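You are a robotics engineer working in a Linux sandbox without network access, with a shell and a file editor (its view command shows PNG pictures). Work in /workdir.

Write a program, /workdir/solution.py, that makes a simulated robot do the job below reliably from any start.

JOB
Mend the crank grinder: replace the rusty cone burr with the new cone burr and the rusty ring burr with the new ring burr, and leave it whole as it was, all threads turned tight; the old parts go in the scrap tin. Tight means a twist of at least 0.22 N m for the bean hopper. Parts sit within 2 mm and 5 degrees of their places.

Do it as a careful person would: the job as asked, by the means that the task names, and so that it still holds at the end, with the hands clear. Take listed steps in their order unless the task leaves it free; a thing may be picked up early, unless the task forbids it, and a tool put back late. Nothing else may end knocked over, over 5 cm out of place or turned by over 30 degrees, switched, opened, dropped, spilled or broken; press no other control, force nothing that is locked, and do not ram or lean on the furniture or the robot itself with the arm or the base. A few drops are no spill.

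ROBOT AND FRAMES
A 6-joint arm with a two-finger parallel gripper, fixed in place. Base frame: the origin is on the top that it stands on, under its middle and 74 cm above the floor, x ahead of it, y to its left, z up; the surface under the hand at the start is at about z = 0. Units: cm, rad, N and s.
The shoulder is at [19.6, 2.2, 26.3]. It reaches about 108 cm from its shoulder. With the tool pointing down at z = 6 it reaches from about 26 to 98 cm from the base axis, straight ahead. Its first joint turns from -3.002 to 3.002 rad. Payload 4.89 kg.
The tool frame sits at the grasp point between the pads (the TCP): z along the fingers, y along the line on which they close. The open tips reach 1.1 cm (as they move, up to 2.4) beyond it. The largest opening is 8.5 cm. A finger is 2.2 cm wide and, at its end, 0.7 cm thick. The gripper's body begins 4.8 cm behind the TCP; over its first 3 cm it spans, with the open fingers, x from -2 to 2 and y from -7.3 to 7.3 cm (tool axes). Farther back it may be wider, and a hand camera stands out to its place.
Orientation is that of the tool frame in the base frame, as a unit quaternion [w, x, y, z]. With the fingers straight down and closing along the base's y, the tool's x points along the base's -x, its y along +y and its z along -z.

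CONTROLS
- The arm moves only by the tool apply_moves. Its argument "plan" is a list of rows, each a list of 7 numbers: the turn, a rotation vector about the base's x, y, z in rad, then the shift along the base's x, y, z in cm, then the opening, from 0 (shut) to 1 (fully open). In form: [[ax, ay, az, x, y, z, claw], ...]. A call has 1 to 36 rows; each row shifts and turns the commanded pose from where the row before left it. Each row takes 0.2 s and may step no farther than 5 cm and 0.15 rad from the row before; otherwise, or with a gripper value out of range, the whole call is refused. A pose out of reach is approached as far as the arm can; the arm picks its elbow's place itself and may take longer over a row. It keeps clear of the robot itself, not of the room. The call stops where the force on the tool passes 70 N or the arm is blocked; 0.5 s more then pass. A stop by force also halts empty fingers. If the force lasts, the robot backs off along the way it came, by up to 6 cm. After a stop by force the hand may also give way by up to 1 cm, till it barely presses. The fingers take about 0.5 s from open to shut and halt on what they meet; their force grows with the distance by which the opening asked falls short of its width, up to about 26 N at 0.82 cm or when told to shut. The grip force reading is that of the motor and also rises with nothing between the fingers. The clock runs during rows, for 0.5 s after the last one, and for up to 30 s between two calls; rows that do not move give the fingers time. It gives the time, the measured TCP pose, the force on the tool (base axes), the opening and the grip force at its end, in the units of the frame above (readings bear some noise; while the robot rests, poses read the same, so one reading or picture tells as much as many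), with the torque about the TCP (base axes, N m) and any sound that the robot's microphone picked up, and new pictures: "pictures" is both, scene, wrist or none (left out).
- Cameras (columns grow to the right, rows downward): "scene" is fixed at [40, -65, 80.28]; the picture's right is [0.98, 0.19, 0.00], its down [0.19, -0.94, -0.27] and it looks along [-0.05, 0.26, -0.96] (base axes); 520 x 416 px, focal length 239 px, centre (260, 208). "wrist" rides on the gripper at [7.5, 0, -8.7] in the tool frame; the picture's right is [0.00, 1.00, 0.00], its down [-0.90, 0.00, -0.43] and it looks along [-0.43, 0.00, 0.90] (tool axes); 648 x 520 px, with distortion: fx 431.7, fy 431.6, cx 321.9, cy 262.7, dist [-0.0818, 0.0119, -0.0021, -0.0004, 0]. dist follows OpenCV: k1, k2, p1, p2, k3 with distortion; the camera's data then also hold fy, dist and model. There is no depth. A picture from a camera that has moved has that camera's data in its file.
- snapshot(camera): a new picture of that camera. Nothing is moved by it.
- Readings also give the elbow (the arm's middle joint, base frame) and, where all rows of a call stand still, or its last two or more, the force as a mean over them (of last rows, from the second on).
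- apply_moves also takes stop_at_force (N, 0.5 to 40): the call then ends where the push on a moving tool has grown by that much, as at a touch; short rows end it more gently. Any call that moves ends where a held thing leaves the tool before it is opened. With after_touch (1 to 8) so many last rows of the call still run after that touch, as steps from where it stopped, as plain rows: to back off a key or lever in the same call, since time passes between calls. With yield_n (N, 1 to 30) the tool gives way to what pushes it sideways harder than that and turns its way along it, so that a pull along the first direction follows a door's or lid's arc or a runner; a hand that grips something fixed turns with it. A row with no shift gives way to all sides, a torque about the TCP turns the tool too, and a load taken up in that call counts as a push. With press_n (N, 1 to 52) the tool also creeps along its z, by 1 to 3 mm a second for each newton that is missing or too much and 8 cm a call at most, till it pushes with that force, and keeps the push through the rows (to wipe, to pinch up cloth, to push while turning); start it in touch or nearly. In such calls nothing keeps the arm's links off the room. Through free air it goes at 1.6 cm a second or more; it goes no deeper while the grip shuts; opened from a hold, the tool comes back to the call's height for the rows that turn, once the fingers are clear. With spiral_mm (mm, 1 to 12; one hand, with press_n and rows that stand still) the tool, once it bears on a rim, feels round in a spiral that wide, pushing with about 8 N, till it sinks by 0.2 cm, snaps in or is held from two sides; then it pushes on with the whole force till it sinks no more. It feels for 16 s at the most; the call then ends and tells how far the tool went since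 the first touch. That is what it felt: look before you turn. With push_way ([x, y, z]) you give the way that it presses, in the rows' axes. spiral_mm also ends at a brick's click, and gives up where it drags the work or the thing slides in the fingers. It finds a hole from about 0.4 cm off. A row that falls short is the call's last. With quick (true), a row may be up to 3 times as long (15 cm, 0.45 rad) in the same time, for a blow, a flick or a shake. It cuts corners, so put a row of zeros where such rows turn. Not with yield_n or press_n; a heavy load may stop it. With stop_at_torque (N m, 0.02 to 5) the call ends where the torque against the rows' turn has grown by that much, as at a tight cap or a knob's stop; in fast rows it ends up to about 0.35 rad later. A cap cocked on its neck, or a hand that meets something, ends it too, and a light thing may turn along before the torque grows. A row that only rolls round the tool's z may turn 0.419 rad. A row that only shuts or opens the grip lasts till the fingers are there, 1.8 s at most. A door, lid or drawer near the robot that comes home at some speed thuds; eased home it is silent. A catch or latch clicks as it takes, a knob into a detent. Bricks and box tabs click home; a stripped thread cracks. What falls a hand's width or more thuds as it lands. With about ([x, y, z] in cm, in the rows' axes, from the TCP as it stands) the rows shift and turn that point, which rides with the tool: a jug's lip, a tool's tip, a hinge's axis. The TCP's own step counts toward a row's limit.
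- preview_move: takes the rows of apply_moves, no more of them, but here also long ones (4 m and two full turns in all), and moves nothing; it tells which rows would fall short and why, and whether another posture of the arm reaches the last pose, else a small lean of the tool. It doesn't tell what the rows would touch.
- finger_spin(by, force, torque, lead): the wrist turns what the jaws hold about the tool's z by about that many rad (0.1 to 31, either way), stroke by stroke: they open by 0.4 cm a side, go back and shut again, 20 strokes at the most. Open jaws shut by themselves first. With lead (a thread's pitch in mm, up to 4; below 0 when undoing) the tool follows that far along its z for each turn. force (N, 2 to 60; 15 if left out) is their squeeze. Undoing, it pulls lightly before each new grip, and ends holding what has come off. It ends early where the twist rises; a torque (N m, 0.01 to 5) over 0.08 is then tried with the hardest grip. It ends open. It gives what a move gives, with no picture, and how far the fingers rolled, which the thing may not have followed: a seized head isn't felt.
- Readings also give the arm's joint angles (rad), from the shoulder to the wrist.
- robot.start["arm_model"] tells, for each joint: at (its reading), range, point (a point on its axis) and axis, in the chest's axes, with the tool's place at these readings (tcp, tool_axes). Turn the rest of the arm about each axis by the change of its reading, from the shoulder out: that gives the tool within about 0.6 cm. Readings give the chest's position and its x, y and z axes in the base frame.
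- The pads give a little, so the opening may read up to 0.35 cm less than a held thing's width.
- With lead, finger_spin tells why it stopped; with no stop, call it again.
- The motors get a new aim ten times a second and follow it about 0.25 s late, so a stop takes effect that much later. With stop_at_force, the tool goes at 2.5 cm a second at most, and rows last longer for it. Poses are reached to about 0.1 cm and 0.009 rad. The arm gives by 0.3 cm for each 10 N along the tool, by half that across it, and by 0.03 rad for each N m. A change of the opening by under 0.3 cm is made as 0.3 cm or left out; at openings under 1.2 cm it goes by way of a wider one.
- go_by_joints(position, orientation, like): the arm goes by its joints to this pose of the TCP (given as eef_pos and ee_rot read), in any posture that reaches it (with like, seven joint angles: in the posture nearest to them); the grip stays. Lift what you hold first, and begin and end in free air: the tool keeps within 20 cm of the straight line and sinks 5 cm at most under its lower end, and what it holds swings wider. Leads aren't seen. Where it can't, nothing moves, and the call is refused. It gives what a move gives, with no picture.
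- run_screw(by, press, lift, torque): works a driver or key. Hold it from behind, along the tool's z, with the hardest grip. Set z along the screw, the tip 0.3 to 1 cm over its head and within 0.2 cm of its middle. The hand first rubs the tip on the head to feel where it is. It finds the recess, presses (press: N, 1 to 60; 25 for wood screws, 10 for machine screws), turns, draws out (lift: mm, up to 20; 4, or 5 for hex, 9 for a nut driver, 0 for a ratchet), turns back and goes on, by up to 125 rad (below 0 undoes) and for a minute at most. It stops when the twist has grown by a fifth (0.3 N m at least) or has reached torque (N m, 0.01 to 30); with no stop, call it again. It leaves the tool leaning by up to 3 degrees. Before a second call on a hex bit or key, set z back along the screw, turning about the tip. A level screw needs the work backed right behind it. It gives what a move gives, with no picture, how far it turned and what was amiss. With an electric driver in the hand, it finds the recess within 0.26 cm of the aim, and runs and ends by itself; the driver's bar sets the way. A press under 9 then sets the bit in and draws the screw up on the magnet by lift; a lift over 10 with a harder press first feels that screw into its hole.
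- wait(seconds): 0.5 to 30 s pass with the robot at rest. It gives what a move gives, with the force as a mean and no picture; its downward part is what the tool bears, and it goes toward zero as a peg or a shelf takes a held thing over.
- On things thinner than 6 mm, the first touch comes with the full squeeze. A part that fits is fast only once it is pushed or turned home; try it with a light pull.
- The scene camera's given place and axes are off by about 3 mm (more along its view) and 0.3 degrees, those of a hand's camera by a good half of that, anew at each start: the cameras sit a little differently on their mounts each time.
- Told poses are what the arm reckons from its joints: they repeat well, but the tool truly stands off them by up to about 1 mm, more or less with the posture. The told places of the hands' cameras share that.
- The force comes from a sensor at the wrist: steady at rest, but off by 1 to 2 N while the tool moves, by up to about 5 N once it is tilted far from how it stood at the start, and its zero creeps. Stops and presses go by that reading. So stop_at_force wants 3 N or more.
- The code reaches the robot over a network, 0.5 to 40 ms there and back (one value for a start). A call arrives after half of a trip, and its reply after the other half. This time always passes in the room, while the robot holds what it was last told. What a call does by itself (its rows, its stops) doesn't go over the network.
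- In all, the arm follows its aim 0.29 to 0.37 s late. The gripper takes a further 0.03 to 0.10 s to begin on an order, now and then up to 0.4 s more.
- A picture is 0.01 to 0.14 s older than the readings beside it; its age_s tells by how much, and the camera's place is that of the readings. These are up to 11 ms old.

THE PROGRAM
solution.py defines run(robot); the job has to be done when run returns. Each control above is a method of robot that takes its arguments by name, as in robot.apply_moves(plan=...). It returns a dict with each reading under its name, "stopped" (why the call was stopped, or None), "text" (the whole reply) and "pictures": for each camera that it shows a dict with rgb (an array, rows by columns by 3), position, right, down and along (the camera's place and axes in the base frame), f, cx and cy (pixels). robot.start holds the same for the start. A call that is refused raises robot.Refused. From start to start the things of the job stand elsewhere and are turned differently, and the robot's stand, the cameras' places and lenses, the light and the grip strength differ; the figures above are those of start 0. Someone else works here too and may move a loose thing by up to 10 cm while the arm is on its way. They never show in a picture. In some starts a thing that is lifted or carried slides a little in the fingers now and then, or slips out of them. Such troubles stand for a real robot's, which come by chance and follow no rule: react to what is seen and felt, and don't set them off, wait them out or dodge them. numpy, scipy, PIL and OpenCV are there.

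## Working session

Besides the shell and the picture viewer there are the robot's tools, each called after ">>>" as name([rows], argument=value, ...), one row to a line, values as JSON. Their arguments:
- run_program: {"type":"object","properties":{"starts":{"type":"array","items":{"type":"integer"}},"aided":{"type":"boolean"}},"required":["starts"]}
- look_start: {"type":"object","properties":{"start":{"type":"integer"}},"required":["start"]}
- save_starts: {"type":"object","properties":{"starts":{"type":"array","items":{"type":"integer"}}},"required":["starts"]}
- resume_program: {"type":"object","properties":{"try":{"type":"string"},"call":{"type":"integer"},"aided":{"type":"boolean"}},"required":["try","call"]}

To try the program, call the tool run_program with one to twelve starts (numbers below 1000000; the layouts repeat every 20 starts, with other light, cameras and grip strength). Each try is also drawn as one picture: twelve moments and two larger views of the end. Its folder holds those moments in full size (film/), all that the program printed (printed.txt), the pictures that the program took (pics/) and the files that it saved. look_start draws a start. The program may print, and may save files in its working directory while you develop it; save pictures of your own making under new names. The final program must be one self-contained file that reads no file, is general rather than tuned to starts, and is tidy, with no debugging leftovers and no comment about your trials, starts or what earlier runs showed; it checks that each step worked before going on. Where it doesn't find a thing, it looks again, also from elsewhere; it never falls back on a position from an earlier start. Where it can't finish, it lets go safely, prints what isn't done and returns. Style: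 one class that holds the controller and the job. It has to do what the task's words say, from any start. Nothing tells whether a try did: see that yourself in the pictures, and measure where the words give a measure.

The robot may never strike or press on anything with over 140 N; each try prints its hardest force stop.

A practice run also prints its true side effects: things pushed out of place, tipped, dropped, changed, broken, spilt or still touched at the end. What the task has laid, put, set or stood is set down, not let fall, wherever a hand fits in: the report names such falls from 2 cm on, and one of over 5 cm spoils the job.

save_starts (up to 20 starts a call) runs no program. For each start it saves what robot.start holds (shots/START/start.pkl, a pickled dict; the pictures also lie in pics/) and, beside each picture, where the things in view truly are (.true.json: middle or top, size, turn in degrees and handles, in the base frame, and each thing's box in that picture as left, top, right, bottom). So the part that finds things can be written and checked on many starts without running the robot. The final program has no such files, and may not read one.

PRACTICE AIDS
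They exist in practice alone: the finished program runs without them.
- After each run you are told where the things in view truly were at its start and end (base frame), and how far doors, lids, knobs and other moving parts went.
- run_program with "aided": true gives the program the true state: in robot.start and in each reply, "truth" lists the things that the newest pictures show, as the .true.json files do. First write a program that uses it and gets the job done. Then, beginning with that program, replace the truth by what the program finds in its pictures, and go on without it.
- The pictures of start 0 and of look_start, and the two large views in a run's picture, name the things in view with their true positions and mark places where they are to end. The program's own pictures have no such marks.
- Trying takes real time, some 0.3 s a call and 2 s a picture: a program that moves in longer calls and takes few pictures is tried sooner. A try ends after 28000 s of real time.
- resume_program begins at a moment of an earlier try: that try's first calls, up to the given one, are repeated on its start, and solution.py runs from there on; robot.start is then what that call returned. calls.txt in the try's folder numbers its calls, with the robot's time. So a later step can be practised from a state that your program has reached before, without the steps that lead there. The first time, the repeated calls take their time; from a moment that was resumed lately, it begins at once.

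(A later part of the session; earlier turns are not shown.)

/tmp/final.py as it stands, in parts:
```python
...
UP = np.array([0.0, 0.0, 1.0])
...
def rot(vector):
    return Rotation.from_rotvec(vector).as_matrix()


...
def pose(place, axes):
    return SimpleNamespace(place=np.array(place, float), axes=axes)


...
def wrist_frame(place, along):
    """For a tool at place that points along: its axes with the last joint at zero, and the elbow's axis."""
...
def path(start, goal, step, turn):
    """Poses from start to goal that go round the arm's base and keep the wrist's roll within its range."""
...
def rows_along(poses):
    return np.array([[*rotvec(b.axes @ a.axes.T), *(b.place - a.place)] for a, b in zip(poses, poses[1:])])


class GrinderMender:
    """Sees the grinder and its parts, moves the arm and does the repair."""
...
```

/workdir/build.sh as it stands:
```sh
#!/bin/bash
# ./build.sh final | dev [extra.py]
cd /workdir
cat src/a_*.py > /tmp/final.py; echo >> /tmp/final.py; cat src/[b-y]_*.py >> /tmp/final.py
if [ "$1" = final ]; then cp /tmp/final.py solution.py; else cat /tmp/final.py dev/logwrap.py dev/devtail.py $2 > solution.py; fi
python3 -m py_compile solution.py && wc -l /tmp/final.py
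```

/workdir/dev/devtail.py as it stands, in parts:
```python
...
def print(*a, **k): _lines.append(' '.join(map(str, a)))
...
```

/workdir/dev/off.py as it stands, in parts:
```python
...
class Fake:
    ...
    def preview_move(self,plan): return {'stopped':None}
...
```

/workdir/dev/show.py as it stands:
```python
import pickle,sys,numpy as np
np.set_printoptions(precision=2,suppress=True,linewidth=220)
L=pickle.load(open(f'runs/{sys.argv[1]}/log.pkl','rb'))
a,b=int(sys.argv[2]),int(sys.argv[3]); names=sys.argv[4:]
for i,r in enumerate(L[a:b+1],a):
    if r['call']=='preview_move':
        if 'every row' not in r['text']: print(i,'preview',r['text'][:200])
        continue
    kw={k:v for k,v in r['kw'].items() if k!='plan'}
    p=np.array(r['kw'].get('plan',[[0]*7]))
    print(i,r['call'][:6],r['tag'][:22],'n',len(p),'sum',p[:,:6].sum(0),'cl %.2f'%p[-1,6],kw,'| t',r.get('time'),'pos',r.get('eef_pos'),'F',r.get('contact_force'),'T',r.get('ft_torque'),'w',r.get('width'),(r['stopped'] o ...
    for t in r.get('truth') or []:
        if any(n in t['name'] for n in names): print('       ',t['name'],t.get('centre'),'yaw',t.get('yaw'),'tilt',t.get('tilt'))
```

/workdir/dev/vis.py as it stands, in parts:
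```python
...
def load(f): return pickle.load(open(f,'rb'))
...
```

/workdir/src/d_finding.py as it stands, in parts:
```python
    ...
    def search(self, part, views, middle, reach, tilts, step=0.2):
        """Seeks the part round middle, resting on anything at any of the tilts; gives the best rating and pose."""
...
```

```bash
cd /workdir && cat runs/033_start54/trace.txt | cut -c1-220 | head -20; python3 dev/show.py 033_start54 0 30 | cut -c1-330
```

```text
  [0 t0 c3.3] seek_board: 0.89 [21.05 55.89 -0.  ]
  [4 t7 c0.4] seek_board: 0.89 [20.72 55.8   0.  ]
  [13 t26 c0.0] shift:grinder err [ 0.14  0.   -0.05] tilt 0/0 yaw 90.0
  [13 t26 c0.0] shift:scrap tin err [0.14 0.03 0.  ] tilt 0/0 yaw 90.0
  [13 t26 c0.1] track: MOVED grinder True err [ 0.14  0.   -0.05] tilt 0/0 yaw 90.0 tin True err [0.14 0.03 0.  ] tilt 0/0 yaw 90.0
  [22 t35 c3.4] search:new cone 1 tilts reach 34: 0.78 at G[-14.4 -12.3   2.8] err [0.15 0.   0.03] tilt 0/0 yaw -90.0
  [22 t35 c4.0] search:new ring 1 tilts reach 34: 0.69 at G[ -6.9 -12.1   2.6] err [ 0.14 -0.   -0.02] tilt 0/0 yaw 27.0
  [22 t35 c12.0] survey: mount [ 0.02 -0.05  0.21] [-0.07  0.13 -0.14] | grinder err [ 0.14  0.   -0.05] tilt 0/0 yaw 90.0 | scrap tin err [0.14 0.03 0.  ] tilt 0/0 yaw 90.0 | bean hopper err [ 0.13 -0.04  0.  ] tilt 0/0
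Trying again to take the hopper off: the hand finds no clear way.
Trying again to take the hopper off: the hand finds no clear way.
Trying again to take the hopper off: the hand finds no clear way.
Trying again to take the hopper off: the hand finds no clear way.
Trying again to take the hopper off: the hand finds no clear way.
Trying again to take the hopper off: the hand finds no clear way.
Trying again to take the hopper off: the hand finds no clear way.
Trying again to take the hopper off: the hand finds no clear way.
Trying again to take the hopper off: the hand finds no clear way.
Trying again to take the hopper off: the hand finds no clear way.
Trying again to take the hopper off: the hand finds no clear way.
Trying again to take the hopper off: the hand finds no clear way.
0 start  n 1 sum [0 0 0 0 0 0] cl 0.00 {} | t 0.0 pos [2.62, 48.55, 46.76] F [0.1, -0.2, -0.1] T [0.04, 0.02, 0.0] w 8.5  []
2 apply_ survey: n 6 sum [-0.    0.    0.79 11.27  0.18  0.  ] cl 1.00 {} | t 5.2 pos [13.9, 48.75, 46.75] F [-0.7, -0.4, 0.3] T [0.05, -0.09, 0.0] w 8.5  []
3 apply_ survey: n 1 sum [ 0.   -0.   -0.   -0.01 -0.01 -1.52] cl 1.00 {} | t 6.1 pos [13.89, 48.76, 45.22] F [-0.2, -0.5, 0.3] T [0.09, -0.01, 0.01] w 8.5  []
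4 apply_ survey: n 1 sum [0. 0. 0. 0. 0. 0.] cl 1.00 {'pictures': 'wrist'} | t 6.9 pos [13.89, 48.75, 45.23] F [0.0, -0.8, 0.2] T [0.12, 0.02, 0.01] w 8.5  []
5 apply_ survey: n 19 sum [ 0.   -0.    2.59  6.83  7.06  0.  ] cl 1.00 {} | t 11.8 pos [20.69, 55.74, 45.24] F [-0.5, -1.2, 0.0] T [0.18, -0.06, 0.0] w 8.5  []
6 apply_ survey: n 5 sum [  0.    -0.    -0.     0.01   0.03 -15.23] cl 1.00 {} | t 13.5 pos [20.77, 55.85, 29.94] F [-0.7, -0.7, 1.0] T [0.1, -0.07, 0.01] w 8.5  []
7 apply_ survey: n 1 sum [0. 0. 0. 0. 0. 0.] cl 1.00 {'pictures': 'wrist'} | t 14.3 pos [20.76, 55.84, 29.96] F [-1.0, -0.6, 1.0] T [0.08, -0.11, 0.01] w 8.5  []
8 apply_ survey: n 11 sum [-0.   -0.   -1.5  -0.03 -0.02  0.03] cl 1.00 {} | t 17.2 pos [20.72, 55.84, 29.95] F [0.0, -0.6, 0.3] T [0.1, 0.01, 0.0] w 8.5  []
9 apply_ survey: n 1 sum [0. 0. 0. 0. 0. 0.] cl 1.00 {'pictures': 'wrist'} | t 18.0 pos [20.72, 55.84, 29.95] F [-0.2, -0.5, 0.1] T [0.09, -0.01, 0.0] w 8.5  []
10 apply_ survey: n 12 sum [ 0.    0.   -1.6  -0.   -0.02  0.03] cl 1.00 {} | t 21.1 pos [20.71, 55.88, 30.0] F [-0.3, -2.0, -0.4] T [0.3, -0.01, -0.02] w 8.5  []
11 apply_ survey: n 1 sum [0. 0. 0. 0. 0. 0.] cl 1.00 {'pictures': 'wrist'} | t 22.0 pos [20.71, 55.87, 30.0] F [-0.4, -2.2, -0.2] T [0.33, -0.02, -0.01] w 8.5  []
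12 apply_ survey: n 11 sum [-0.    0.   -1.5   0.01 -0.04  0.  ] cl 1.00 {} | t 24.9 pos [20.72, 55.88, 29.98] F [0.3, -1.1, 0.0] T [0.17, 0.05, -0.02] w 8.5  []
13 apply_ survey: n 1 sum [0. 0. 0. 0. 0. 0.] cl 1.00 {'pictures': 'wrist'} | t 25.7 pos [20.72, 55.88, 29.98] F [0.0, -1.1, 0.2] T [0.16, 0.02, -0.01] w 8.5  []
14 preview would fall short: row 4 (row 4: the arm would meet the robot's body; short by 0.3 cm and 0.017 rad; no clear posture reaches the last pose from here; it does with the tool turned by [-0.244, -0.105, 0
15 preview would fall short: row 5, 6, 7 (row 5: the arm would meet the robot's body; short by 1.8 cm and 0.157 rad; no clear posture reaches the last pose from here; it does with the tool turned by [-0.192, -0.
17 apply_ survey: n 1 sum [0.   0.   0.   0.   0.   0.11] cl 1.00 {} | t 27.0 pos [20.72, 55.88, 30.07] F [0.3, -1.6, -0.2] T [0.24, 0.06, 0.0] w 8.5  []
18 apply_ survey: n 9 sum [ -0.     0.     1.22  -7.09 -16.86   0.01] cl 1.00 {} | t 29.5 pos [13.65, 38.92, 30.08] F [0.5, -0.9, 0.5] T [0.12, 0.09, -0.02] w 8.5  []
19 apply_ survey: n 1 sum [0. 0. 0. 0. 0. 0.] cl 1.00 {'pictures': 'wrist'} | t 30.3 pos [13.65, 38.95, 30.08] F [0.4, -0.7, 0.1] T [0.09, 0.06, -0.01] w 8.5  []
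21 apply_ survey: n 15 sum [-0.   -0.    1.97  8.36 -5.56  0.01] cl 1.00 {} | t 34.1 pos [22.02, 33.39, 30.11] F [-0.5, -0.3, -0.4] T [0.04, -0.07, -0.03] w 8.5  []
22 apply_ survey: n 1 sum [0. 0. 0. 0. 0. 0.] cl 1.00 {'pictures': 'wrist'} | t 34.9 pos [22.01, 33.39, 30.11] F [-0.2, 0.0, -0.4] T [-0.01, -0.01, -0.01] w 8.5  []
23 preview would fall short: row 1 (row 1: the arm would meet the robot's body; short by 0.7 cm and 0.0 rad; another posture of the arm reaches the last pose)
24 preview would fall short: row 1 (row 1: the arm would meet the robot's body; short by 0.7 cm and 0.0 rad; another posture of the arm reaches the last pose)
25 preview would fall short: row 1 (row 1: the arm would meet the robot's body; short by 0.7 cm and 0.0 rad; another posture of the arm reaches the last pose)
26 preview would fall short: row 1 (row 1: the arm would meet the robot's body; short by 0.7 cm and 0.0 rad; another posture of the arm reaches the last pose)
27 preview would fall short: row 1 (row 1: the arm would meet the robot's body; short by 0.7 cm and 0.0 rad; another posture of the arm reaches the last pose)
28 preview would fall short: row 1 (row 1: the arm would meet the robot's body; short by 0.7 cm and 0.0 rad; another posture of the arm reaches the last pose)
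29 preview would fall short: row 1 (row 1: the arm would meet the robot's body; short by 0.7 cm and 0.0 rad; another posture of the arm reaches the last pose)
30 preview would fall short: row 1 (row 1: the arm would meet the robot's body; short by 0.7 cm and 0.0 rad; another posture of the arm reaches the last pose)
```

```bash
cd /workdir && cat dev/data.py; ./py - <<'E'
import pickle, numpy as np
np.set_printoptions(precision=2,suppress=True,linewidth=220)
L=pickle.load(open('runs/033_start54/log.pkl','rb'))
for i,r in enumerate(L[:26]):
    if r['call']=='preview_move':
        print(i, r['text']); print(np.array(r['kw']['plan'])); print({k:v for k,v in r.items() if k not in ('kw','belief','text','truth')})
    else: print(i,r['call'],r.get('eef_pos'),r.get('joint angles'),r.get('elbow'))
print(L[0]['arm_model'])
E
```

```text
import glob, pickle, cv2, numpy as np, os
def records(d):
    """log records of a run; pictures load lazily through pic(rec,cam)"""
    L=pickle.load(open(d+'/log.pkl','rb'))
    files={c:sorted(glob.glob(f'{d}/pics/*_{c}.png'),key=lambda f:int(os.path.basename(f).split('_')[0])) for c in ('wrist','scene')}
    k={'wrist':0,'scene':0}; last=None; true={}
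    for i,r in enumerate(L):
        r['i']=i
        if 'eef_pos' in r: last=r
        r['state']=last
        for t in r.get('truth') or []:
            if 'centre' in t: true[t['name']]=t
        r['true']=dict(true); r['now']={t['name']:t for t in r.get('truth') or [] if 'centre' in t}
        for c,p in r['pictures'].items():
            p['file']=files[c][k[c]] if k[c]<len(files[c]) else None; k[c]+=1
    return L
def pic(r,c='wrist'):
    p=dict(r['pictures'][c]); p['rgb']=cv2.imread(p['file'])[:,:,::-1].copy(); return p
0 start [2.62, 48.55, 46.76] [1.361, -0.056, 0.0, 1.571, 1.515, 1.571, 1.363] [4.82, -2.19, 68.69]
1 every row is in reach
[[ 0.   -0.   -0.   -0.    0.    0.    1.  ]
 [-0.    0.    0.39  5.57  0.42  0.    1.  ]
 [-0.    0.    0.39  5.7  -0.23  0.    1.  ]
 [ 0.    0.    0.    0.    0.   -1.53  1.  ]
 [ 0.    0.    0.    0.    0.    0.    1.  ]]
{'stopped': None, 'every row is in reach': '', 'pictures': {}, 'call': 'preview_move', 'tag': 'survey:'}
2 apply_moves [13.9, 48.75, 46.75] [1.134, -0.037, 0.0, 1.552, 1.513, 1.569, 0.349] [4.71, -1.1, 68.82]
3 apply_moves [13.89, 48.76, 45.22] [1.136, -0.038, 0.0, 1.592, 1.552, 1.569, 0.353] [4.69, -1.18, 68.8]
4 apply_moves [13.89, 48.75, 45.23] [1.136, -0.038, 0.0, 1.592, 1.552, 1.569, 0.353] [4.69, -1.18, 68.8]
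5 apply_moves [20.69, 55.74, 45.24] [1.077, 0.164, 0.0, 1.375, 1.538, 1.567, -2.306] [8.7, 6.38, 68.2]
6 apply_moves [20.77, 55.85, 29.94] [1.077, 0.225, 0.0, 1.698, 1.922, 1.567, -2.304] [9.9, 8.7, 67.7]
7 apply_moves [20.76, 55.84, 29.96] [1.077, 0.223, 0.0, 1.7, 1.922, 1.567, -2.304] [9.9, 8.59, 67.7]
8 apply_moves [20.72, 55.84, 29.95] [1.08, 0.223, 0.0, 1.702, 1.927, 1.574, -0.799] [9.79, 8.59, 67.82]
9 apply_moves [20.72, 55.84, 29.95] [1.08, 0.223, 0.0, 1.702, 1.927, 1.574, -0.801] [9.79, 8.59, 67.82]
10 apply_moves [20.71, 55.88, 30.0] [1.079, 0.222, 0.0, 1.702, 1.927, 1.571, 0.803] [9.79, 8.59, 67.82]
11 apply_moves [20.71, 55.87, 30.0] [1.079, 0.222, 0.0, 1.702, 1.927, 1.569, 0.801] [9.79, 8.59, 67.82]
12 apply_moves [20.72, 55.88, 29.98] [1.08, 0.223, 0.0, 1.702, 1.927, 1.571, 2.304] [9.79, 8.59, 67.82]
13 apply_moves [20.72, 55.88, 29.98] [1.08, 0.223, 0.0, 1.702, 1.927, 1.571, 2.304] [9.79, 8.59, 67.82]
14 would fall short: row 4 (row 4: the arm would meet the robot's body; short by 0.3 cm and 0.017 rad; no clear posture reaches the last pose from here; it does with the tool turned by [-0.244, -0.105, 0.0] rad about the base axes)
[[ 0.    0.    0.    0.    0.    0.11  1.  ]
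 [-0.    0.    0.55 -2.16 -6.41  0.    1.  ]
 [-0.    0.    0.54 -2.21 -6.39  0.    1.  ]
 [-0.    0.    0.53 -2.26 -6.37  0.    1.  ]
 [ 0.    0.    0.    0.    0.    0.    1.  ]
 [ 0.    0.    0.    0.    0.    0.    1.  ]]
{'stopped': None, 'would fall short': "row 4 (row 4: the arm would meet the robot's body; short by 0.3 cm and 0.017 rad; no clear posture reaches the last pose from here; it does with the tool turned by [-0.244, -0.105, 0.0] rad about the base axes)", 'pictures': {}, 'call': 'preview_move', 'tag': 'survey:'}
15 would fall short: row 5, 6, 7 (row 5: the arm would meet the robot's body; short by 1.8 cm and 0.157 rad; no clear posture reaches the last pose from here; it does with the tool turned by [-0.192, -0.192, 0.0] rad about the base axes)
[[ 0.    0.    0.    0.    0.    0.11  1.  ]
 [-0.   -0.    0.51 -1.09 -5.36  0.    1.  ]
 [-0.    0.    0.51 -1.25 -5.31  0.    1.  ]
 [-0.    0.    0.5  -1.41 -5.26  0.    1.  ]
 [-0.    0.    0.49 -1.57 -5.2   0.    1.  ]
 [ 0.    0.    0.    0.    0.    0.    1.  ]
 [ 0.    0.    0.    0.    0.    0.    1.  ]]
{'stopped': None, 'would fall short': "row 5, 6, 7 (row 5: the arm would meet the robot's body; short by 1.8 cm and 0.157 rad; no clear posture reaches the last pose from here; it does with the tool turned by [-0.192, -0.192, 0.0] rad about the base axes)", 'pictures': {}, 'call': 'preview_move', 'tag': 'survey:'}
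16 every row is in reach
[[ 0.    0.    0.    0.    0.    0.11  1.  ]
 [-0.    0.    0.41 -2.44 -5.59  0.    1.  ]
 [-0.    0.    0.41 -2.36 -5.62  0.    1.  ]
 [-0.    0.    0.4  -2.29 -5.64  0.    1.  ]
 [ 0.    0.    0.    0.    0.    0.    1.  ]
 [ 0.    0.    0.    0.    0.    0.    1.  ]]
{'stopped': None, 'every row is in reach': '', 'pictures': {}, 'call': 'preview_move', 'tag': 'survey:'}
17 apply_moves [20.72, 55.88, 30.07] [1.08, 0.222, 0.0, 1.7, 1.923, 1.571, 2.304] [9.79, 8.59, 67.82]
18 apply_moves [13.65, 38.92, 30.08] [1.03, -0.229, 0.0, 2.149, 1.925, 1.566, 1.031] [0.41, -7.91, 67.69]
19 apply_moves [13.65, 38.95, 30.08] [1.03, -0.227, 0.0, 2.147, 1.923, 1.567, 1.033] [0.5, -7.8, 67.71]
20 every row is in reach
[[-0.    0.   -0.    0.    0.    0.01  1.  ]
 [-0.   -0.    0.49  2.24 -1.21  0.    1.  ]
 [-0.   -0.    0.49  2.15 -1.33  0.    1.  ]
 [-0.   -0.    0.49  2.04 -1.45  0.    1.  ]
 [-0.   -0.    0.49  1.93 -1.57  0.    1.  ]
 [ 0.    0.    0.    0.    0.    0.    1.  ]
 [ 0.    0.    0.    0.    0.    0.    1.  ]]
{'stopped': None, 'every row is in reach': '', 'pictures': {}, 'call': 'preview_move', 'tag': 'survey:'}
21 apply_moves [22.02, 33.39, 30.11] [0.75, -0.305, 0.0, 2.203, 1.904, 1.567, -1.21] [-3.8, -8.21, 66.8]
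22 apply_moves [22.01, 33.39, 30.11] [0.752, -0.305, 0.0, 2.203, 1.904, 1.567, -1.215] [-3.8, -8.21, 66.8]
23 would fall short: row 1 (row 1: the arm would meet the robot's body; short by 0.7 cm and 0.0 rad; another posture of the arm reaches the last pose)
[[-0.   -0.    0.   -0.    0.    1.58  1.  ]
 [-0.    0.   -0.18  0.41 10.76  0.    1.  ]
 [-0.    0.   -0.21 -1.79 11.17  0.    1.  ]
 [ 0.    0.    0.    0.    0.    0.    1.  ]
 [ 0.    0.    0.    0.    0.    0.    1.  ]]
{'stopped': None, 'would fall short': "row 1 (row 1: the arm would meet the robot's body; short by 0.7 cm and 0.0 rad; another posture of the arm reaches the last pose)", 'pictures': {}, 'call': 'preview_move', 'tag': 'inspect:bean hopper'}
24 would fall short: row 1 (row 1: the arm would meet the robot's body; short by 0.7 cm and 0.0 rad; another posture of the arm reaches the last pose)
[[-0.   -0.    0.   -0.    0.    1.58  1.  ]
 [-0.    0.    0.01  0.52 10.78  0.    1.  ]
 [-0.    0.   -0.01 -1.66 11.2   0.    1.  ]
 [ 0.    0.    0.    0.    0.    0.    1.  ]
 [ 0.    0.    0.    0.    0.    0.    1.  ]]
{'stopped': None, 'would fall short': "row 1 (row 1: the arm would meet the robot's body; short by 0.7 cm and 0.0 rad; another posture of the arm reaches the last pose)", 'pictures': {}, 'call': 'preview_move', 'tag': 'inspect:bean hopper'}
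25 would fall short: row 1 (row 1: the arm would meet the robot's body; short by 0.7 cm and 0.0 rad; another posture of the arm reaches the last pose)
[[-0.   -0.    0.   -0.    0.    1.58  1.  ]
 [-0.    0.   -0.38  0.31 10.79  0.    1.  ]
 [-0.    0.   -0.4  -1.93 11.19  0.    1.  ]
 [ 0.    0.    0.    0.    0.    0.    1.  ]
 [ 0.    0.    0.    0.    0.    0.    1.  ]]
{'stopped': None, 'would fall short': "row 1 (row 1: the arm would meet the robot's body; short by 0.7 cm and 0.0 rad; another posture of the arm reaches the last pose)", 'pictures': {}, 'call': 'preview_move', 'tag': 'inspect:bean hopper'}
{'at': [1.36205, -0.05585, 0.0, 1.56992, 1.51547, 1.57149, 1.36275], 'range': [[-2.96706, 2.96706], [-1.65806, 1.95477], [0.0, 0.0], [0.03491, 2.86234], [-1.15192, 4.76475], [-2.96706, 2.96706], [-3.05433, 3.05433]], 'point': [[6.0, 0.0, 0.0], [-7.5, 2.86, 0.0], [-7.5, 2.86, 0.0], [4.82, -2.18, 42.44], [12.94, 36.11, 44.66], [0.51, 38.74, 44.66], [2.59, 48.54, 34.67]], 'axis': [[0.0, 0.0, 1.0], [-0.9783, 0.2073, 0.0], [0.0, 0.0, 0.0], [-0.9783, 0.2073, 0.0], [0.9783, -0.2073, 0.0], [-0.2073, -0.9783, -0.0013], [0.001, 0.0011, -1.0]], 'slides': [False, False, False, False, False, False, False], 'tcp': [2.61, 48.55, 20.46], 'tool_axes': [[-1.0, 0.0008, -0.001], [0.0008, 1.0, 0.0011], [0.001, 0.0011, -1.0]]}
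```

```bash
cd /workdir && cat > dev/e10.py <<'E'


def run(robot):
    m = GrinderMender(robot)
    out = open('map.txt', 'w')
    import re
    for lean in (0.0, 0.6, -0.6):
      for bearing in (-1.8, -1.2, -0.6, 0, 0.6, 1.2, 1.8):
        line = []
        for z in (4, 12, 20, 26, 32, 40, 48):
            def at(r):
                p = rot(UP * bearing) @ [r, 0, z]
                along = rot(UP * bearing) @ rot([0, -lean, 0]) @ -UP
                return pose(p, wrist_frame(p, along)[0] @ rot(UP * 0.0))
            first = path(m.aim, at(60), 40, 0.6)
            radii = np.arange(58, 17, -2)
            poses = first + [at(r) for r in radii]
            rep = robot.preview_move(plan=[[*map(float, row), 1] for row in rows_along(poses)[:36]])
            t = str(rep.get('would fall short'))
            k = re.search(r'row (\d+):', t)
            if k:
                i = int(k.group(1)) - len(first)
                line.append('%3s%s' % (radii[i] if i >= 0 else '?', 'b' if 'body' in t else 'r'))
            else: line.append('  - ')
        out.write('lean %.1f bearing %.1f: %s\n' % (lean, bearing, ' '.join(line)))
    out.close()
E
./build.sh dev dev/e10.py
```

```text
1216 /tmp/final.py
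```

>>> run_program(starts=[54,0,3], aided=true)

```text
start 54: the program ran to its end; ended at 2 s after 147 calls; force stops 0; side effects: none; picture: runs/034_start54/film.png
truly, at the start (base frame, cm): new cone burr middle [32.8, 41.6, 2.8], turned -90.0 degrees; new ring burr middle [32.6, 49.1, 2.6], turned 27.0 degrees; bean hopper middle [20.5, 56.0, 17.8], turned 90.0 degrees; rusty cone burr middle [20.5, 56.0, 15.3], turned 90.0 degrees; rusty ring burr middle [20.5, 56.0, 15.1], turned 90.0 degrees; scrap tin top [23.5, 73.5, 1.5], turned 90.0 degrees; crank grinder middle [19.0, 56.0, 8.3], turned 90.0 degrees; grinder crank middle [14.7, 63.1, 8.1], turned to 0.0 degrees (shut 0.0, open 360.0)
truly, at the end (base frame, cm): new cone burr middle [32.8, 41.6, 2.8], turned -90.0 degrees; new ring burr middle [32.6, 49.1, 2.6], turned 27.0 degrees; bean hopper middle [20.5, 56.0, 17.8], turned 90.0 degrees; rusty cone burr middle [20.5, 56.0, 15.3], turned 90.0 degrees; rusty ring burr middle [20.5, 56.0, 15.1], turned 90.0 degrees; scrap tin top [23.5, 73.5, 1.5], turned 90.0 degrees; crank grinder middle [19.0, 56.0, 8.3], turned 90.0 degrees; grinder crank middle [14.7, 63.1, 8.1], turned to 0.0 degrees (shut 0.0, open 360.0)
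truly, parts that move: grinder crank turns from 0 (shut) to 360 (open) degrees: 0 at the start, 0 to 0 on the way, 0 at the end

start 0: the program ran to its end; ended at 1 s after 147 calls; force stops 0; side effects: none; picture: runs/034_start0/film.png
truly, at the start (base frame, cm): new cone burr middle [46.0, -25.3, 2.8], turned 102.0 degrees; new ring burr middle [38.3, -0.6, 2.6], turned -154.0 degrees; bean hopper middle [53.4, -18.7, 17.8], turned -45.0 degrees; scrap tin top [63.6, -33.2, 1.5], turned -45.0 degrees
truly, at the end (base frame, cm): new cone burr middle [46.0, -25.3, 2.8], turned 102.0 degrees; new ring burr middle [38.3, -0.6, 2.6], turned -154.0 degrees; bean hopper middle [53.4, -18.7, 17.8], turned -45.0 degrees; scrap tin top [63.6, -33.2, 1.5], turned -45.0 degrees

start 3: the program ran to its end; ended at 3 s after 147 calls; force stops 0; side effects: none; picture: runs/034_start3/film.png
truly, at the start (base frame, cm): new cone burr middle [35.5, -33.7, 2.8], turned 176.0 degrees; new ring burr middle [18.7, -39.7, 2.6], turned -26.0 degrees; bean hopper middle [29.5, -56.0, 17.8], turned -90.0 degrees; rusty cone burr middle [29.5, -56.0, 15.3], turned -90.0 degrees; rusty ring burr middle [29.5, -56.0, 15.1], turned -90.0 degrees; scrap tin top [26.5, -73.5, 1.5], turned -90.0 degrees
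truly, at the end (base frame, cm): new cone burr middle [35.5, -33.7, 2.8], turned 176.0 degrees; new ring burr middle [18.7, -39.7, 2.6], turned -26.0 degrees; bean hopper middle [29.5, -56.0, 17.8], turned -90.0 degrees; rusty cone burr middle [29.5, -56.0, 15.3], turned -90.0 degrees; rusty ring burr middle [29.5, -56.0, 15.1], turned -90.0 degrees; scrap tin top [26.5, -73.5, 1.5], turned -90.0 degrees
```

```bash
cd /workdir && for s in 54 0 3; do echo "== $s   z: 4 12 20 26 32 40 48"; cat runs/034_start$s/map.txt; done
```

```text
== 54   z: 4 12 20 26 32 40 48
lean 0.0 bearing -1.8:   ?b   ?b   ?b   ?b   ?b   ?b   ?b
lean 0.0 bearing -1.2:  28b  26b  22b  18b   -    -    - 
lean 0.0 bearing -0.6:  32b  28b  26b  20b  18b   -    - 
lean 0.0 bearing 0.0:  32b  30b  26b  22b  20b  18r  18r
lean 0.0 bearing 0.6:  32b  28b  26b  20b  18b   -    - 
lean 0.0 bearing 1.2:  28b  26b  34b  36b  38b  40b  40b
lean 0.0 bearing 1.8:  24b  26b  34b  38b  40b  42b  42b
lean 0.6 bearing -1.8:   ?b   ?b   ?b   ?b   ?b   ?b   ?b
lean 0.6 bearing -1.2:  44b  42b  38b  28b  28b  26r  26r
lean 0.6 bearing -0.6:  46b  44b  42b  32b  32b  30r  30r
lean 0.6 bearing 0.0:  46b  46b  44b  36b  32b  32r  32r
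lean 0.6 bearing 0.6:  44b  44b  42b  36b  30b  30r  30r
lean 0.6 bearing 1.2:  42b  40b  38b  42b  46b  50b  52b
lean 0.6 bearing 1.8:  38b  38b  36b  42b  48b  52b  54b
lean -0.6 bearing -1.8:  50b  56b   ?b   ?b   ?b   ?b  58b
lean -0.6 bearing -1.2:  22b  24b   -    -    -    -    - 
lean -0.6 bearing -0.6:  22b   -    -    -    -    -    - 
lean -0.6 bearing 0.0:  18b  18b   -    -    -    -    - 
lean -0.6 bearing 0.6:   -   18b   -    -    -    -    - 
lean -0.6 bearing 1.2:   -    -   18b  22b  24b  26b  24b
lean -0.6 bearing 1.8:   -    -   20b  22b  26b  26b  26b
== 0   z: 4 12 20 26 32 40 48
lean 0.0 bearing -1.8:   ?b   ?b   ?b   ?b   ?b   ?b   ?b
lean 0.0 bearing -1.2:  28b  26b  22b  18b   -    -    - 
lean 0.0 bearing -0.6:  32b  28b  26b  20b  18b   -    - 
lean 0.0 bearing 0.0:  32b  30b  26b  22b  20b  18r  18r
lean 0.0 bearing 0.6:  32b  28b  26b  20b  18b   -    - 
lean 0.0 bearing 1.2:  28b  26b  34b  36b  38b  40b  40b
lean 0.0 bearing 1.8:  24b  26b  34b  38b  40b  42b  42b
lean 0.6 bearing -1.8:   ?b   ?b   ?b   ?b   ?b   ?b   ?b
lean 0.6 bearing -1.2:  44b  42b  38b  28b  28b  26r  26r
lean 0.6 bearing -0.6:  46b  44b  42b  32b  32b  30r  30r
lean 0.6 bearing 0.0:  46b  46b  44b  36b  32b  32r  32r
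lean 0.6 bearing 0.6:  44b  44b  42b  36b  30b  30r  30r
lean 0.6 bearing 1.2:  42b  40b  38b  42b  46b  50b  52b
lean 0.6 bearing 1.8:  38b  38b  36b  42b  48b  52b  54b
lean -0.6 bearing -1.8:  50b  56b   ?b   ?b   ?b   ?b  58b
lean -0.6 bearing -1.2:  22b  24b   -    -    -    -    - 
lean -0.6 bearing -0.6:  22b   -    -    -    -    -    - 
lean -0.6 bearing 0.0:  18b  18b   -    -    -    -    - 
lean -0.6 bearing 0.6:   -   18b   -    -    -    -    - 
lean -0.6 bearing 1.2:   -    -   18b  22b  24b  26b  24b
lean -0.6 bearing 1.8:   -    -   20b  22b  26b  26b  26b
== 3   z: 4 12 20 26 32 40 48
lean 0.0 bearing -1.8:   ?b   ?b   ?b   ?b   ?b   ?b   ?b
lean 0.0 bearing -1.2:  28b  26b  22b  18b   -    -    - 
lean 0.0 bearing -0.6:  32b  28b  26b  20b  18b   -    - 
lean 0.0 bearing 0.0:  32b  30b  26b  22b  20b  18r  18r
lean 0.0 bearing 0.6:  32b  28b  26b  20b  18b   -    - 
lean 0.0 bearing 1.2:  28b  26b  34b  36b  38b  40b  40b
lean 0.0 bearing 1.8:  24b  26b  34b  38b  40b  42b  42b
lean 0.6 bearing -1.8:   ?b   ?b   ?b   ?b   ?b   ?b   ?b
lean 0.6 bearing -1.2:  44b  42b  38b  28b  28b  26r  26r
lean 0.6 bearing -0.6:  46b  44b  42b  32b  32b  30r  30r
lean 0.6 bearing 0.0:  46b  46b  44b  36b  32b  32r  32r
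lean 0.6 bearing 0.6:  44b  44b  42b  36b  30b  30r  30r
lean 0.6 bearing 1.2:  42b  40b  38b  42b  46b  50b  52b
lean 0.6 bearing 1.8:  38b  38b  36b  42b  48b  52b  54b
lean -0.6 bearing -1.8:  50b  56b   ?b   ?b   ?b   ?b  58b
lean -0.6 bearing -1.2:  22b  24b   -    -    -    -    - 
lean -0.6 bearing -0.6:  22b   -    -    -    -    -    - 
lean -0.6 bearing 0.0:  18b  18b   -    -    -    -    - 
lean -0.6 bearing 0.6:   -   18b   -    -    -    -    - 
lean -0.6 bearing 1.2:   -    -   18b  22b  24b  26b  24b
lean -0.6 bearing 1.8:   -    -   20b  22b  26b  26b  26b
```

```bash
cd /workdir && cut -c1-200 runs/033_start58/trace.txt | head -90; ./py - <<'E'
import pickle
for s in (58,40):
  L=pickle.load(open(f'runs/033_start{s}/log.pkl','rb'))
  for i,r in enumerate(L):
    if r.get('stopped') and ('limit' in r['stopped'] or 'blocked' in r['stopped']): print(s,i,r['tag'],r['stopped'][:200],r['eef_pos'],r['contact_force'])
E
```

```text
  [0 t0 c3.1] seek_board: 0.89 [ 31.54 -51.02  -0.  ]
  [4 t7 c0.5] seek_board: 0.86 [ 31.63 -51.81  -0.  ]
  [13 t25 c0.0] shift:grinder err [ 0.04  0.05 -0.05] tilt 0/0 yaw 135.0
  [13 t25 c0.0] shift:scrap tin err [ 0.09  0.13 -0.01] tilt 1/0 yaw 135.0
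  [13 t25 c0.1] track: MOVED grinder True err [ 0.04  0.05 -0.05] tilt 0/0 yaw 135.0 tin True err [ 0.09  0.13 -0.01] tilt 1/0 yaw 135.0
  [19 t35 c4.0] search:new cone 1 tilts reach 34: 0.59 at G[-23.2  10.6   2.7] err [ 0.01  0.01 -0.15] tilt 0/0 yaw 5.0
  [19 t35 c4.0] search:new ring 1 tilts reach 34: 0.71 at G[ -2.5 -11.    2.6] err [ 0.06  0.08 -0.  ] tilt 0/0 yaw -109.0
  [19 t35 c12.6] survey: mount [-0.05 -0.07 -0.16] [ 0.01 -0.07  0.08] | grinder err [ 0.04  0.05 -0.05] tilt 0/0 yaw 135.0 | scrap tin err [ 0.09  0.13 -0.01] tilt 1/0 yaw 135.0 | bean hopper err [ 0
  [26 t52 c1.2] inspect:bean hopper True 0.83 G[-0.1  0.1 17.7] z 13.73 err [ 0.01  0.06 -0.07] tilt 0/0 yaw 135.0 | grinder err [ 0.05  0.02 -0.05] tilt 0/0 yaw 135.0 off [-0.01  0.02]
  [36 t162 c0.1] spin: it has come off its thread and is still held [-15.708, -6.283]
  DROP bean hopper at G [-0.   0.  24.5]
Trying again to take the hopper off: it slipped out of the fingers.
  [50 t187 c2.2] search:bean hopper 1 tilts reach 13: 0.71 at G[-0.   0.  18.6] err [-0.01  0.   -0.05] tilt 0/0 yaw -46.0
  [57 t200 c1.3] inspect:bean hopper True 0.85 G[-0.   0.  18.6] z 14.62 err [ 0.01  0.01 -0.08] tilt 0/0 yaw -46.0 | grinder err [ 0.05  0.09 -0.05] tilt 0/0 yaw 135.0 off [-0.03  0.03]
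  [66 t250 c0.0] spin: it turns too hard, or the strokes slip, at about 0.97 N m [-2.915]
Trying again to take the hopper off: it has not come off its thread.
  [75 t260 c1.2] inspect:bean hopper True 0.84 G[ 0.1 -0.  18.6] z 14.65 err [ 0.05 -0.   -0.05] tilt 0/0 yaw -44.0 | grinder err [ 0.02  0.03 -0.05] tilt 0/0 yaw 136.0 off [0.   0.02]
  [84 t308 c0.0] spin: it turns too hard, or the strokes slip, at about 0.93 N m [-3.7]
Trying again to take the hopper off: it has not come off its thread.
  [93 t317 c1.0] inspect:bean hopper True 0.86 G[ 0.2 -0.1 18.7] z 14.66 err [ 0.02 -0.   -0.04] tilt 0/0 yaw -47.0 | grinder err [ 0.01  0.03 -0.05] tilt 0/0 yaw 137.0 off [-0.01  0.03]
  [102 t403 c0.0] spin: the grip shut on nothing [-6.894]
Trying again to take the hopper off: it has not come off its thread.
  [111 t414 c0.0] shift:grinder err [ 0.06  0.06 -0.05] tilt 0/0 yaw 170.0
  [111 t414 c2.7] track: MOVED grinder True err [ 0.06  0.06 -0.05] tilt 0/0 yaw 170.0 tin True err [ 0.09  0.13 -0.01] tilt 1/0 yaw 135.0
  [111 t414 c1.5] search:bean hopper 1 tilts reach 7: 0.30 at G[ 2.2 -2.3 17.6] err [ 36.68 -11.05  14.64] tilt 0/90 yaw -45.0
  [111 t414 c15.0] search:bean hopper 19 tilts reach 7: 0.41 at G[-6.7 -1.   6.6] err [ 41.99 -18.3    3.61] tilt 77/90 yaw -45.0
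  [111 t414 c20.1] inspect:bean hopper True 0.41 G[-6.7 -1.   6.6] z 5.74 err [ 41.99 -18.3    3.61] tilt 77/90 yaw -45.0
  [117 t441 c0.0] shift:grinder err [-11.    12.72  -0.05] tilt 0/0 yaw 170.0
  [117 t441 c1.4] track: MOVED grinder True err [-11.    12.72  -0.05] tilt 0/0 yaw 170.0 tin True err [ 0.09  0.13 -0.01] tilt 1/0 yaw 135.0
Trying again to take the hopper off: something has been moved.
  [126 t456 c0.7] search:bean hopper 1 tilts reach 7: 0.18 at G[-1.6  1.9  5.2] err [ 36.38 -16.69   2.17] tilt 0/90 yaw -45.0
  [126 t456 c7.4] search:bean hopper 19 tilts reach 7: 0.41 at G[ 1.8 -0.5  4.1] err [ 35.72 -12.65   1.09] tilt 89/90 yaw -45.0
  [126 t456 c8.5] inspect:bean hopper True 0.41 G[ 1.8 -0.5  4.1] z 4.03 err [ 35.72 -12.65   1.09] tilt 89/90 yaw -45.0
Trying again to take the hopper off: stopped in row 3: the force on the tool passed its limit at 116 N (the readings are from after the stop); the commanded pose is now the measured one.
  [137 t479 c1.7] track: MOVED grinder False err [-11.    12.72  -0.05] tilt 0/0 yaw 170.0 tin True err [ 0.09  0.13 -0.01] tilt 1/0 yaw 135.0
  [137 t479 c0.7] search:bean hopper 1 tilts reach 7: 0.18 at G[-2.6 -1.8  5.3] err [ 39.74 -14.83   2.29] tilt 0/90 yaw -45.0
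  [137 t479 c8.7] search:bean hopper 19 tilts reach 7: 0.28 at G[ 8.  -0.4  4.7] err [31.23 -8.25  1.75] tilt 79/90 yaw -45.0
  [137 t479 c11.4] inspect:bean hopper False 0.03 G[ 1.8 -0.5  4.1] z 4.03 err [ 35.72 -12.65   1.09] tilt 89/90 yaw -45.0
  [147 t505 c0.0] shift:grinder err [ 0.02  0.01 -0.05] tilt 0/0 yaw 170.0
  [147 t505 c2.3] track: MOVED grinder True err [ 0.02  0.01 -0.05] tilt 0/0 yaw 170.0 tin True err [ 0.09  0.13 -0.01] tilt 1/0 yaw 135.0
  [147 t505 c2.1] search:bean hopper 1 tilts reach 13: 0.19 at G[ 2.5 -1.7 17.4] err [ 36.   -11.29  14.44] tilt 0/90 yaw -45.0
  [147 t505 c4.5] search:bean hopper 2 tilts reach 13: 0.42 at G[16.6 -0.7  4.5] err [25.43 -1.98  1.48] tilt 89/90 yaw -45.0
  [154 t523 c0.8] search:bean hopper 1 tilts reach 7: 0.15 at G[20.1  2.4  5.7] err [20.7  -1.72  2.68] tilt 0/90 yaw -45.0
  [154 t523 c7.2] search:bean hopper 19 tilts reach 7: 0.55 at G[18.5 -1.1  5.1] err [24.31 -0.37  2.08] tilt 98/90 yaw -45.0
  [154 t523 c8.4] inspect:bean hopper True 0.55 G[18.5 -1.1  5.1] z 5.63 err [24.31 -0.37  2.08] tilt 98/90 yaw -45.0
Trying again to take the hopper off: something has been moved.
  [168 t548 c0.8] search:bean hopper 1 tilts reach 7: 0.13 at G[20.   2.   5.5] err [21.07 -1.51  2.47] tilt 0/90 yaw -45.0
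  [168 t548 c7.5] search:bean hopper 19 tilts reach 7: 0.38 at G[18.4 -1.   5.1] err [24.31 -0.51  2.05] tilt 100/90 yaw -45.0
  [168 t548 c8.7] inspect:bean hopper False 0.25 G[18.5 -1.1  5.1] z 5.68 err [24.31 -0.38  2.13] tilt 98/90 yaw -45.0
  [178 t570 c2.0] search:bean hopper 1 tilts reach 13: 0.30 at G[ 3.3 -1.6 17.7] err [ 35.45 -10.78  14.67] tilt 0/90 yaw -45.0
  [178 t570 c4.0] search:bean hopper 2 tilts reach 13: 0.29 at G[19.1 -6.4  4.8] err [27.72  3.78  1.77] tilt 90/90 yaw -45.0
  [178 t570 c25.2] search:bean hopper 12 tilts reach 13: 0.29 at G[ 7.5 -1.9  5.8] err [32.63 -7.63  2.78] tilt 90/90 yaw -45.0
  [186 t612 c1.3] search:bean hopper 1 tilts reach 7: 0.27 at G[ 2.8 -1.6 17.6] err [ 35.81 -11.13  14.63] tilt 0/90 yaw -45.0
  [186 t612 c13.6] search:bean hopper 19 tilts reach 7: 0.41 at G[ 2.6 -6.   4.5] err [39.   -8.23  1.54] tilt 100/90 yaw -45.0
  [186 t612 c15.2] inspect:bean hopper True 0.41 G[ 2.6 -6.   4.5] z 5.22 err [39.   -8.23  1.54] tilt 100/90 yaw -45.0
Trying again to take the hopper off: something has been moved.
  [200 t644 c1.2] search:bean hopper 1 tilts reach 7: 0.24 at G[ 2.3 -3.9 18.7] err [37.74 -9.83 15.74] tilt 0/90 yaw -45.0
  [200 t644 c12.4] search:bean hopper 19 tilts reach 7: 0.40 at G[  6.3 -11.4   3.9] err [40.21 -1.76  0.87] tilt 89/90 yaw -45.0
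  [200 t644 c14.0] inspect:bean hopper True 0.40 G[  6.3 -11.4   3.9] z 3.79 err [40.21 -1.76  0.87] tilt 89/90 yaw -45.0
Trying again to take the hopper off: something has been moved.
  [215 t681 c1.2] search:bean hopper 1 tilts reach 7: 0.17 at G[ 2.2 -7.1  7.2] err [40.06 -7.7   4.19] tilt 0/90 yaw -45.0
  [215 t681 c9.6] search:bean hopper 19 tilts reach 7: 0.38 at G[ 3.8 -5.   6.7] err [37.48 -8.05  3.7 ] tilt 100/90 yaw -45.0
  [215 t681 c11.1] inspect:bean hopper False 0.06 G[  6.3 -11.4   3.8] z 3.77 err [40.21 -1.76  0.85] tilt 89/90 yaw -45.0
  [225 t709 c1.8] search:bean hopper 1 tilts reach 13: 0.28 at G[ 2.7 -2.  17.6] err [ 36.12 -10.93  14.62] tilt 0/90 yaw -45.0
  [225 t709 c3.3] search:bean hopper 2 tilts reach 13: 0.38 at G[ 1.2 -6.3  5.9] err [40.26 -8.98  2.94] tilt 89/90 yaw -45.0
  [225 t709 c21.4] search:bean hopper 12 tilts reach 13: 0.36 at G[ -0.7 -11.5   4.3] err [45.29 -6.63  1.34] tilt 89/90 yaw -45.0
  [232 t745 c1.0] search:bean hopper 1 tilts reach 7: 0.18 at G[ -2.9 -13.2   5. ] err [47.96 -7.03  1.98] tilt 0/90 yaw -45.0
  [232 t745 c7.9] search:bean hopper 19 tilts reach 7: 0.32 at G[  3.1 -11.9   4.7] err [42.87 -3.66  1.66] tilt 82/90 yaw -45.0
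  [232 t745 c9.3] inspect:bean hopper False 0.07 G[ -0.7 -11.5   4.3] z 4.26 err [45.29 -6.63  1.34] tilt 89/90 yaw -45.0
  [242 t768 c1.5] search:bean hopper 1 tilts reach 13: 0.26 at G[ 2.5 -2.7 17.7] err [ 36.71 -10.6   14.71] tilt 0/90 yaw -45.0
  [242 t768 c3.1] search:bean hopper 2 tilts reach 13: 0.26 at G[  3.1 -12.1   3.8] err [42.96 -3.54  0.84] tilt 93/90 yaw -45.0
  [242 t768 c20.8] search:bean hopper 12 tilts reach 13: 0.44 at G[ 5.  -5.6  7.4] err [37.04 -6.7   4.4 ] tilt 116/90 yaw -45.0
  [249 t802 c1.0] search:bean hopper 1 tilts reach 7: 0.16 at G[ 2.7 -2.2 18.1] err [ 36.24 -10.79  15.12] tilt 0/90 yaw -45.0
  [249 t802 c10.8] search:bean hopper 19 tilts reach 7: 0.36 at G[  1.7 -10.6   6.7] err [42.97 -5.58  3.68] tilt 98/90 yaw -45.0
  [249 t802 c12.1] inspect:bean hopper False -0.02 G[ 5.  -5.6  7.4] z 9.15 err [37.04 -6.7   4.4 ] tilt 116/90 yaw -45.0
  [259 t830 c1.7] search:bean hopper 1 tilts reach 13: 0.20 at G[ 2.4 -2.1 18.1] err [ 36.4  -11.12  15.11] tilt 0/90 yaw -45.0
  [259 t830 c3.6] search:bean hopper 2 tilts reach 13: 0.35 at G[15.   0.9  4.2] err [25.32 -4.26  1.23] tilt 92/90 yaw -45.0
  [259 t830 c24.1] search:bean hopper 12 tilts reach 13: 0.38 at G[0.3 3.  6.7] err [ 34.25 -16.12   3.7 ] tilt 79/90 yaw -45.0
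  [267 t872 c1.2] search:bean hopper 1 tilts reach 7: 0.19 at G[1.8 5.7 7. ] err [ 31.33 -17.02   3.98] tilt 0/90 yaw -45.0
  [267 t872 c12.4] search:bean hopper 19 tilts reach 7: 0.53 at G[-0.9  1.6  6.7] err [ 36.1  -16.09   3.73] tilt 99/90 yaw -45.0
  [267 t872 c13.9] inspect:bean hopper True 0.53 G[-0.9  1.6  6.7] z 7.38 err [ 36.1  -16.09   3.73] tilt 99/90 yaw -45.0
Trying again to take the hopper off: the hand finds no clear way.
  [275 t904 c1.1] search:bean hopper 1 tilts reach 7: 0.18 at G[3.6 2.8 6.9] err [ 32.08 -13.67   3.85] tilt 0/90 yaw -45.0
  [275 t904 c10.5] search:bean hopper 19 tilts reach 7: 0.71 at G[ 2.  -5.   6.6] err [38.79 -9.3   3.62] tilt 100/90 yaw -45.0
  [275 t904 c12.0] inspect:bean hopper True 0.71 G[ 2.  -5.   6.6] z 7.28 err [38.79 -9.3   3.62] tilt 100/90 yaw -45.0
Trying again to take the hopper off: something has been moved.
  [291 t939 c1.2] search:bean hopper 1 tilts reach 7: 0.20 at G[ 2.2 -2.2 18. ] err [ 36.63 -11.11  15.  ] tilt 0/90 yaw -45.0
  [291 t939 c11.6] search:bean hopper 19 tilts reach 7: 0.41 at G[ 3.9 -5.   4.9] err [37.41 -7.94  1.87] tilt 99/90 yaw -45.0
  [291 t939 c13.2] inspect:bean hopper True 0.42 G[ 2.  -5.3  6.6] z 7.31 err [38.88 -9.1   3.65] tilt 100/90 yaw -45.0
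Trying again to take the hopper off: something has been moved.
58 129 pick_up:bean hopper stopped in row 3: the force on the tool passed its limit at 116 N (the readings are from after the stop); the commanded pose is now the measured one [29.88, -49.91, 14.61] [0.1, 0.1, 5.6]
40 302 pick_up:new cone burr stopped in row 3: the force on the tool passed its limit at 70 N (the readings are from after the stop); the commanded pose is now the measured one [45.91, -25.27, 6.86] [0.2, 1.6, 3.1]
```

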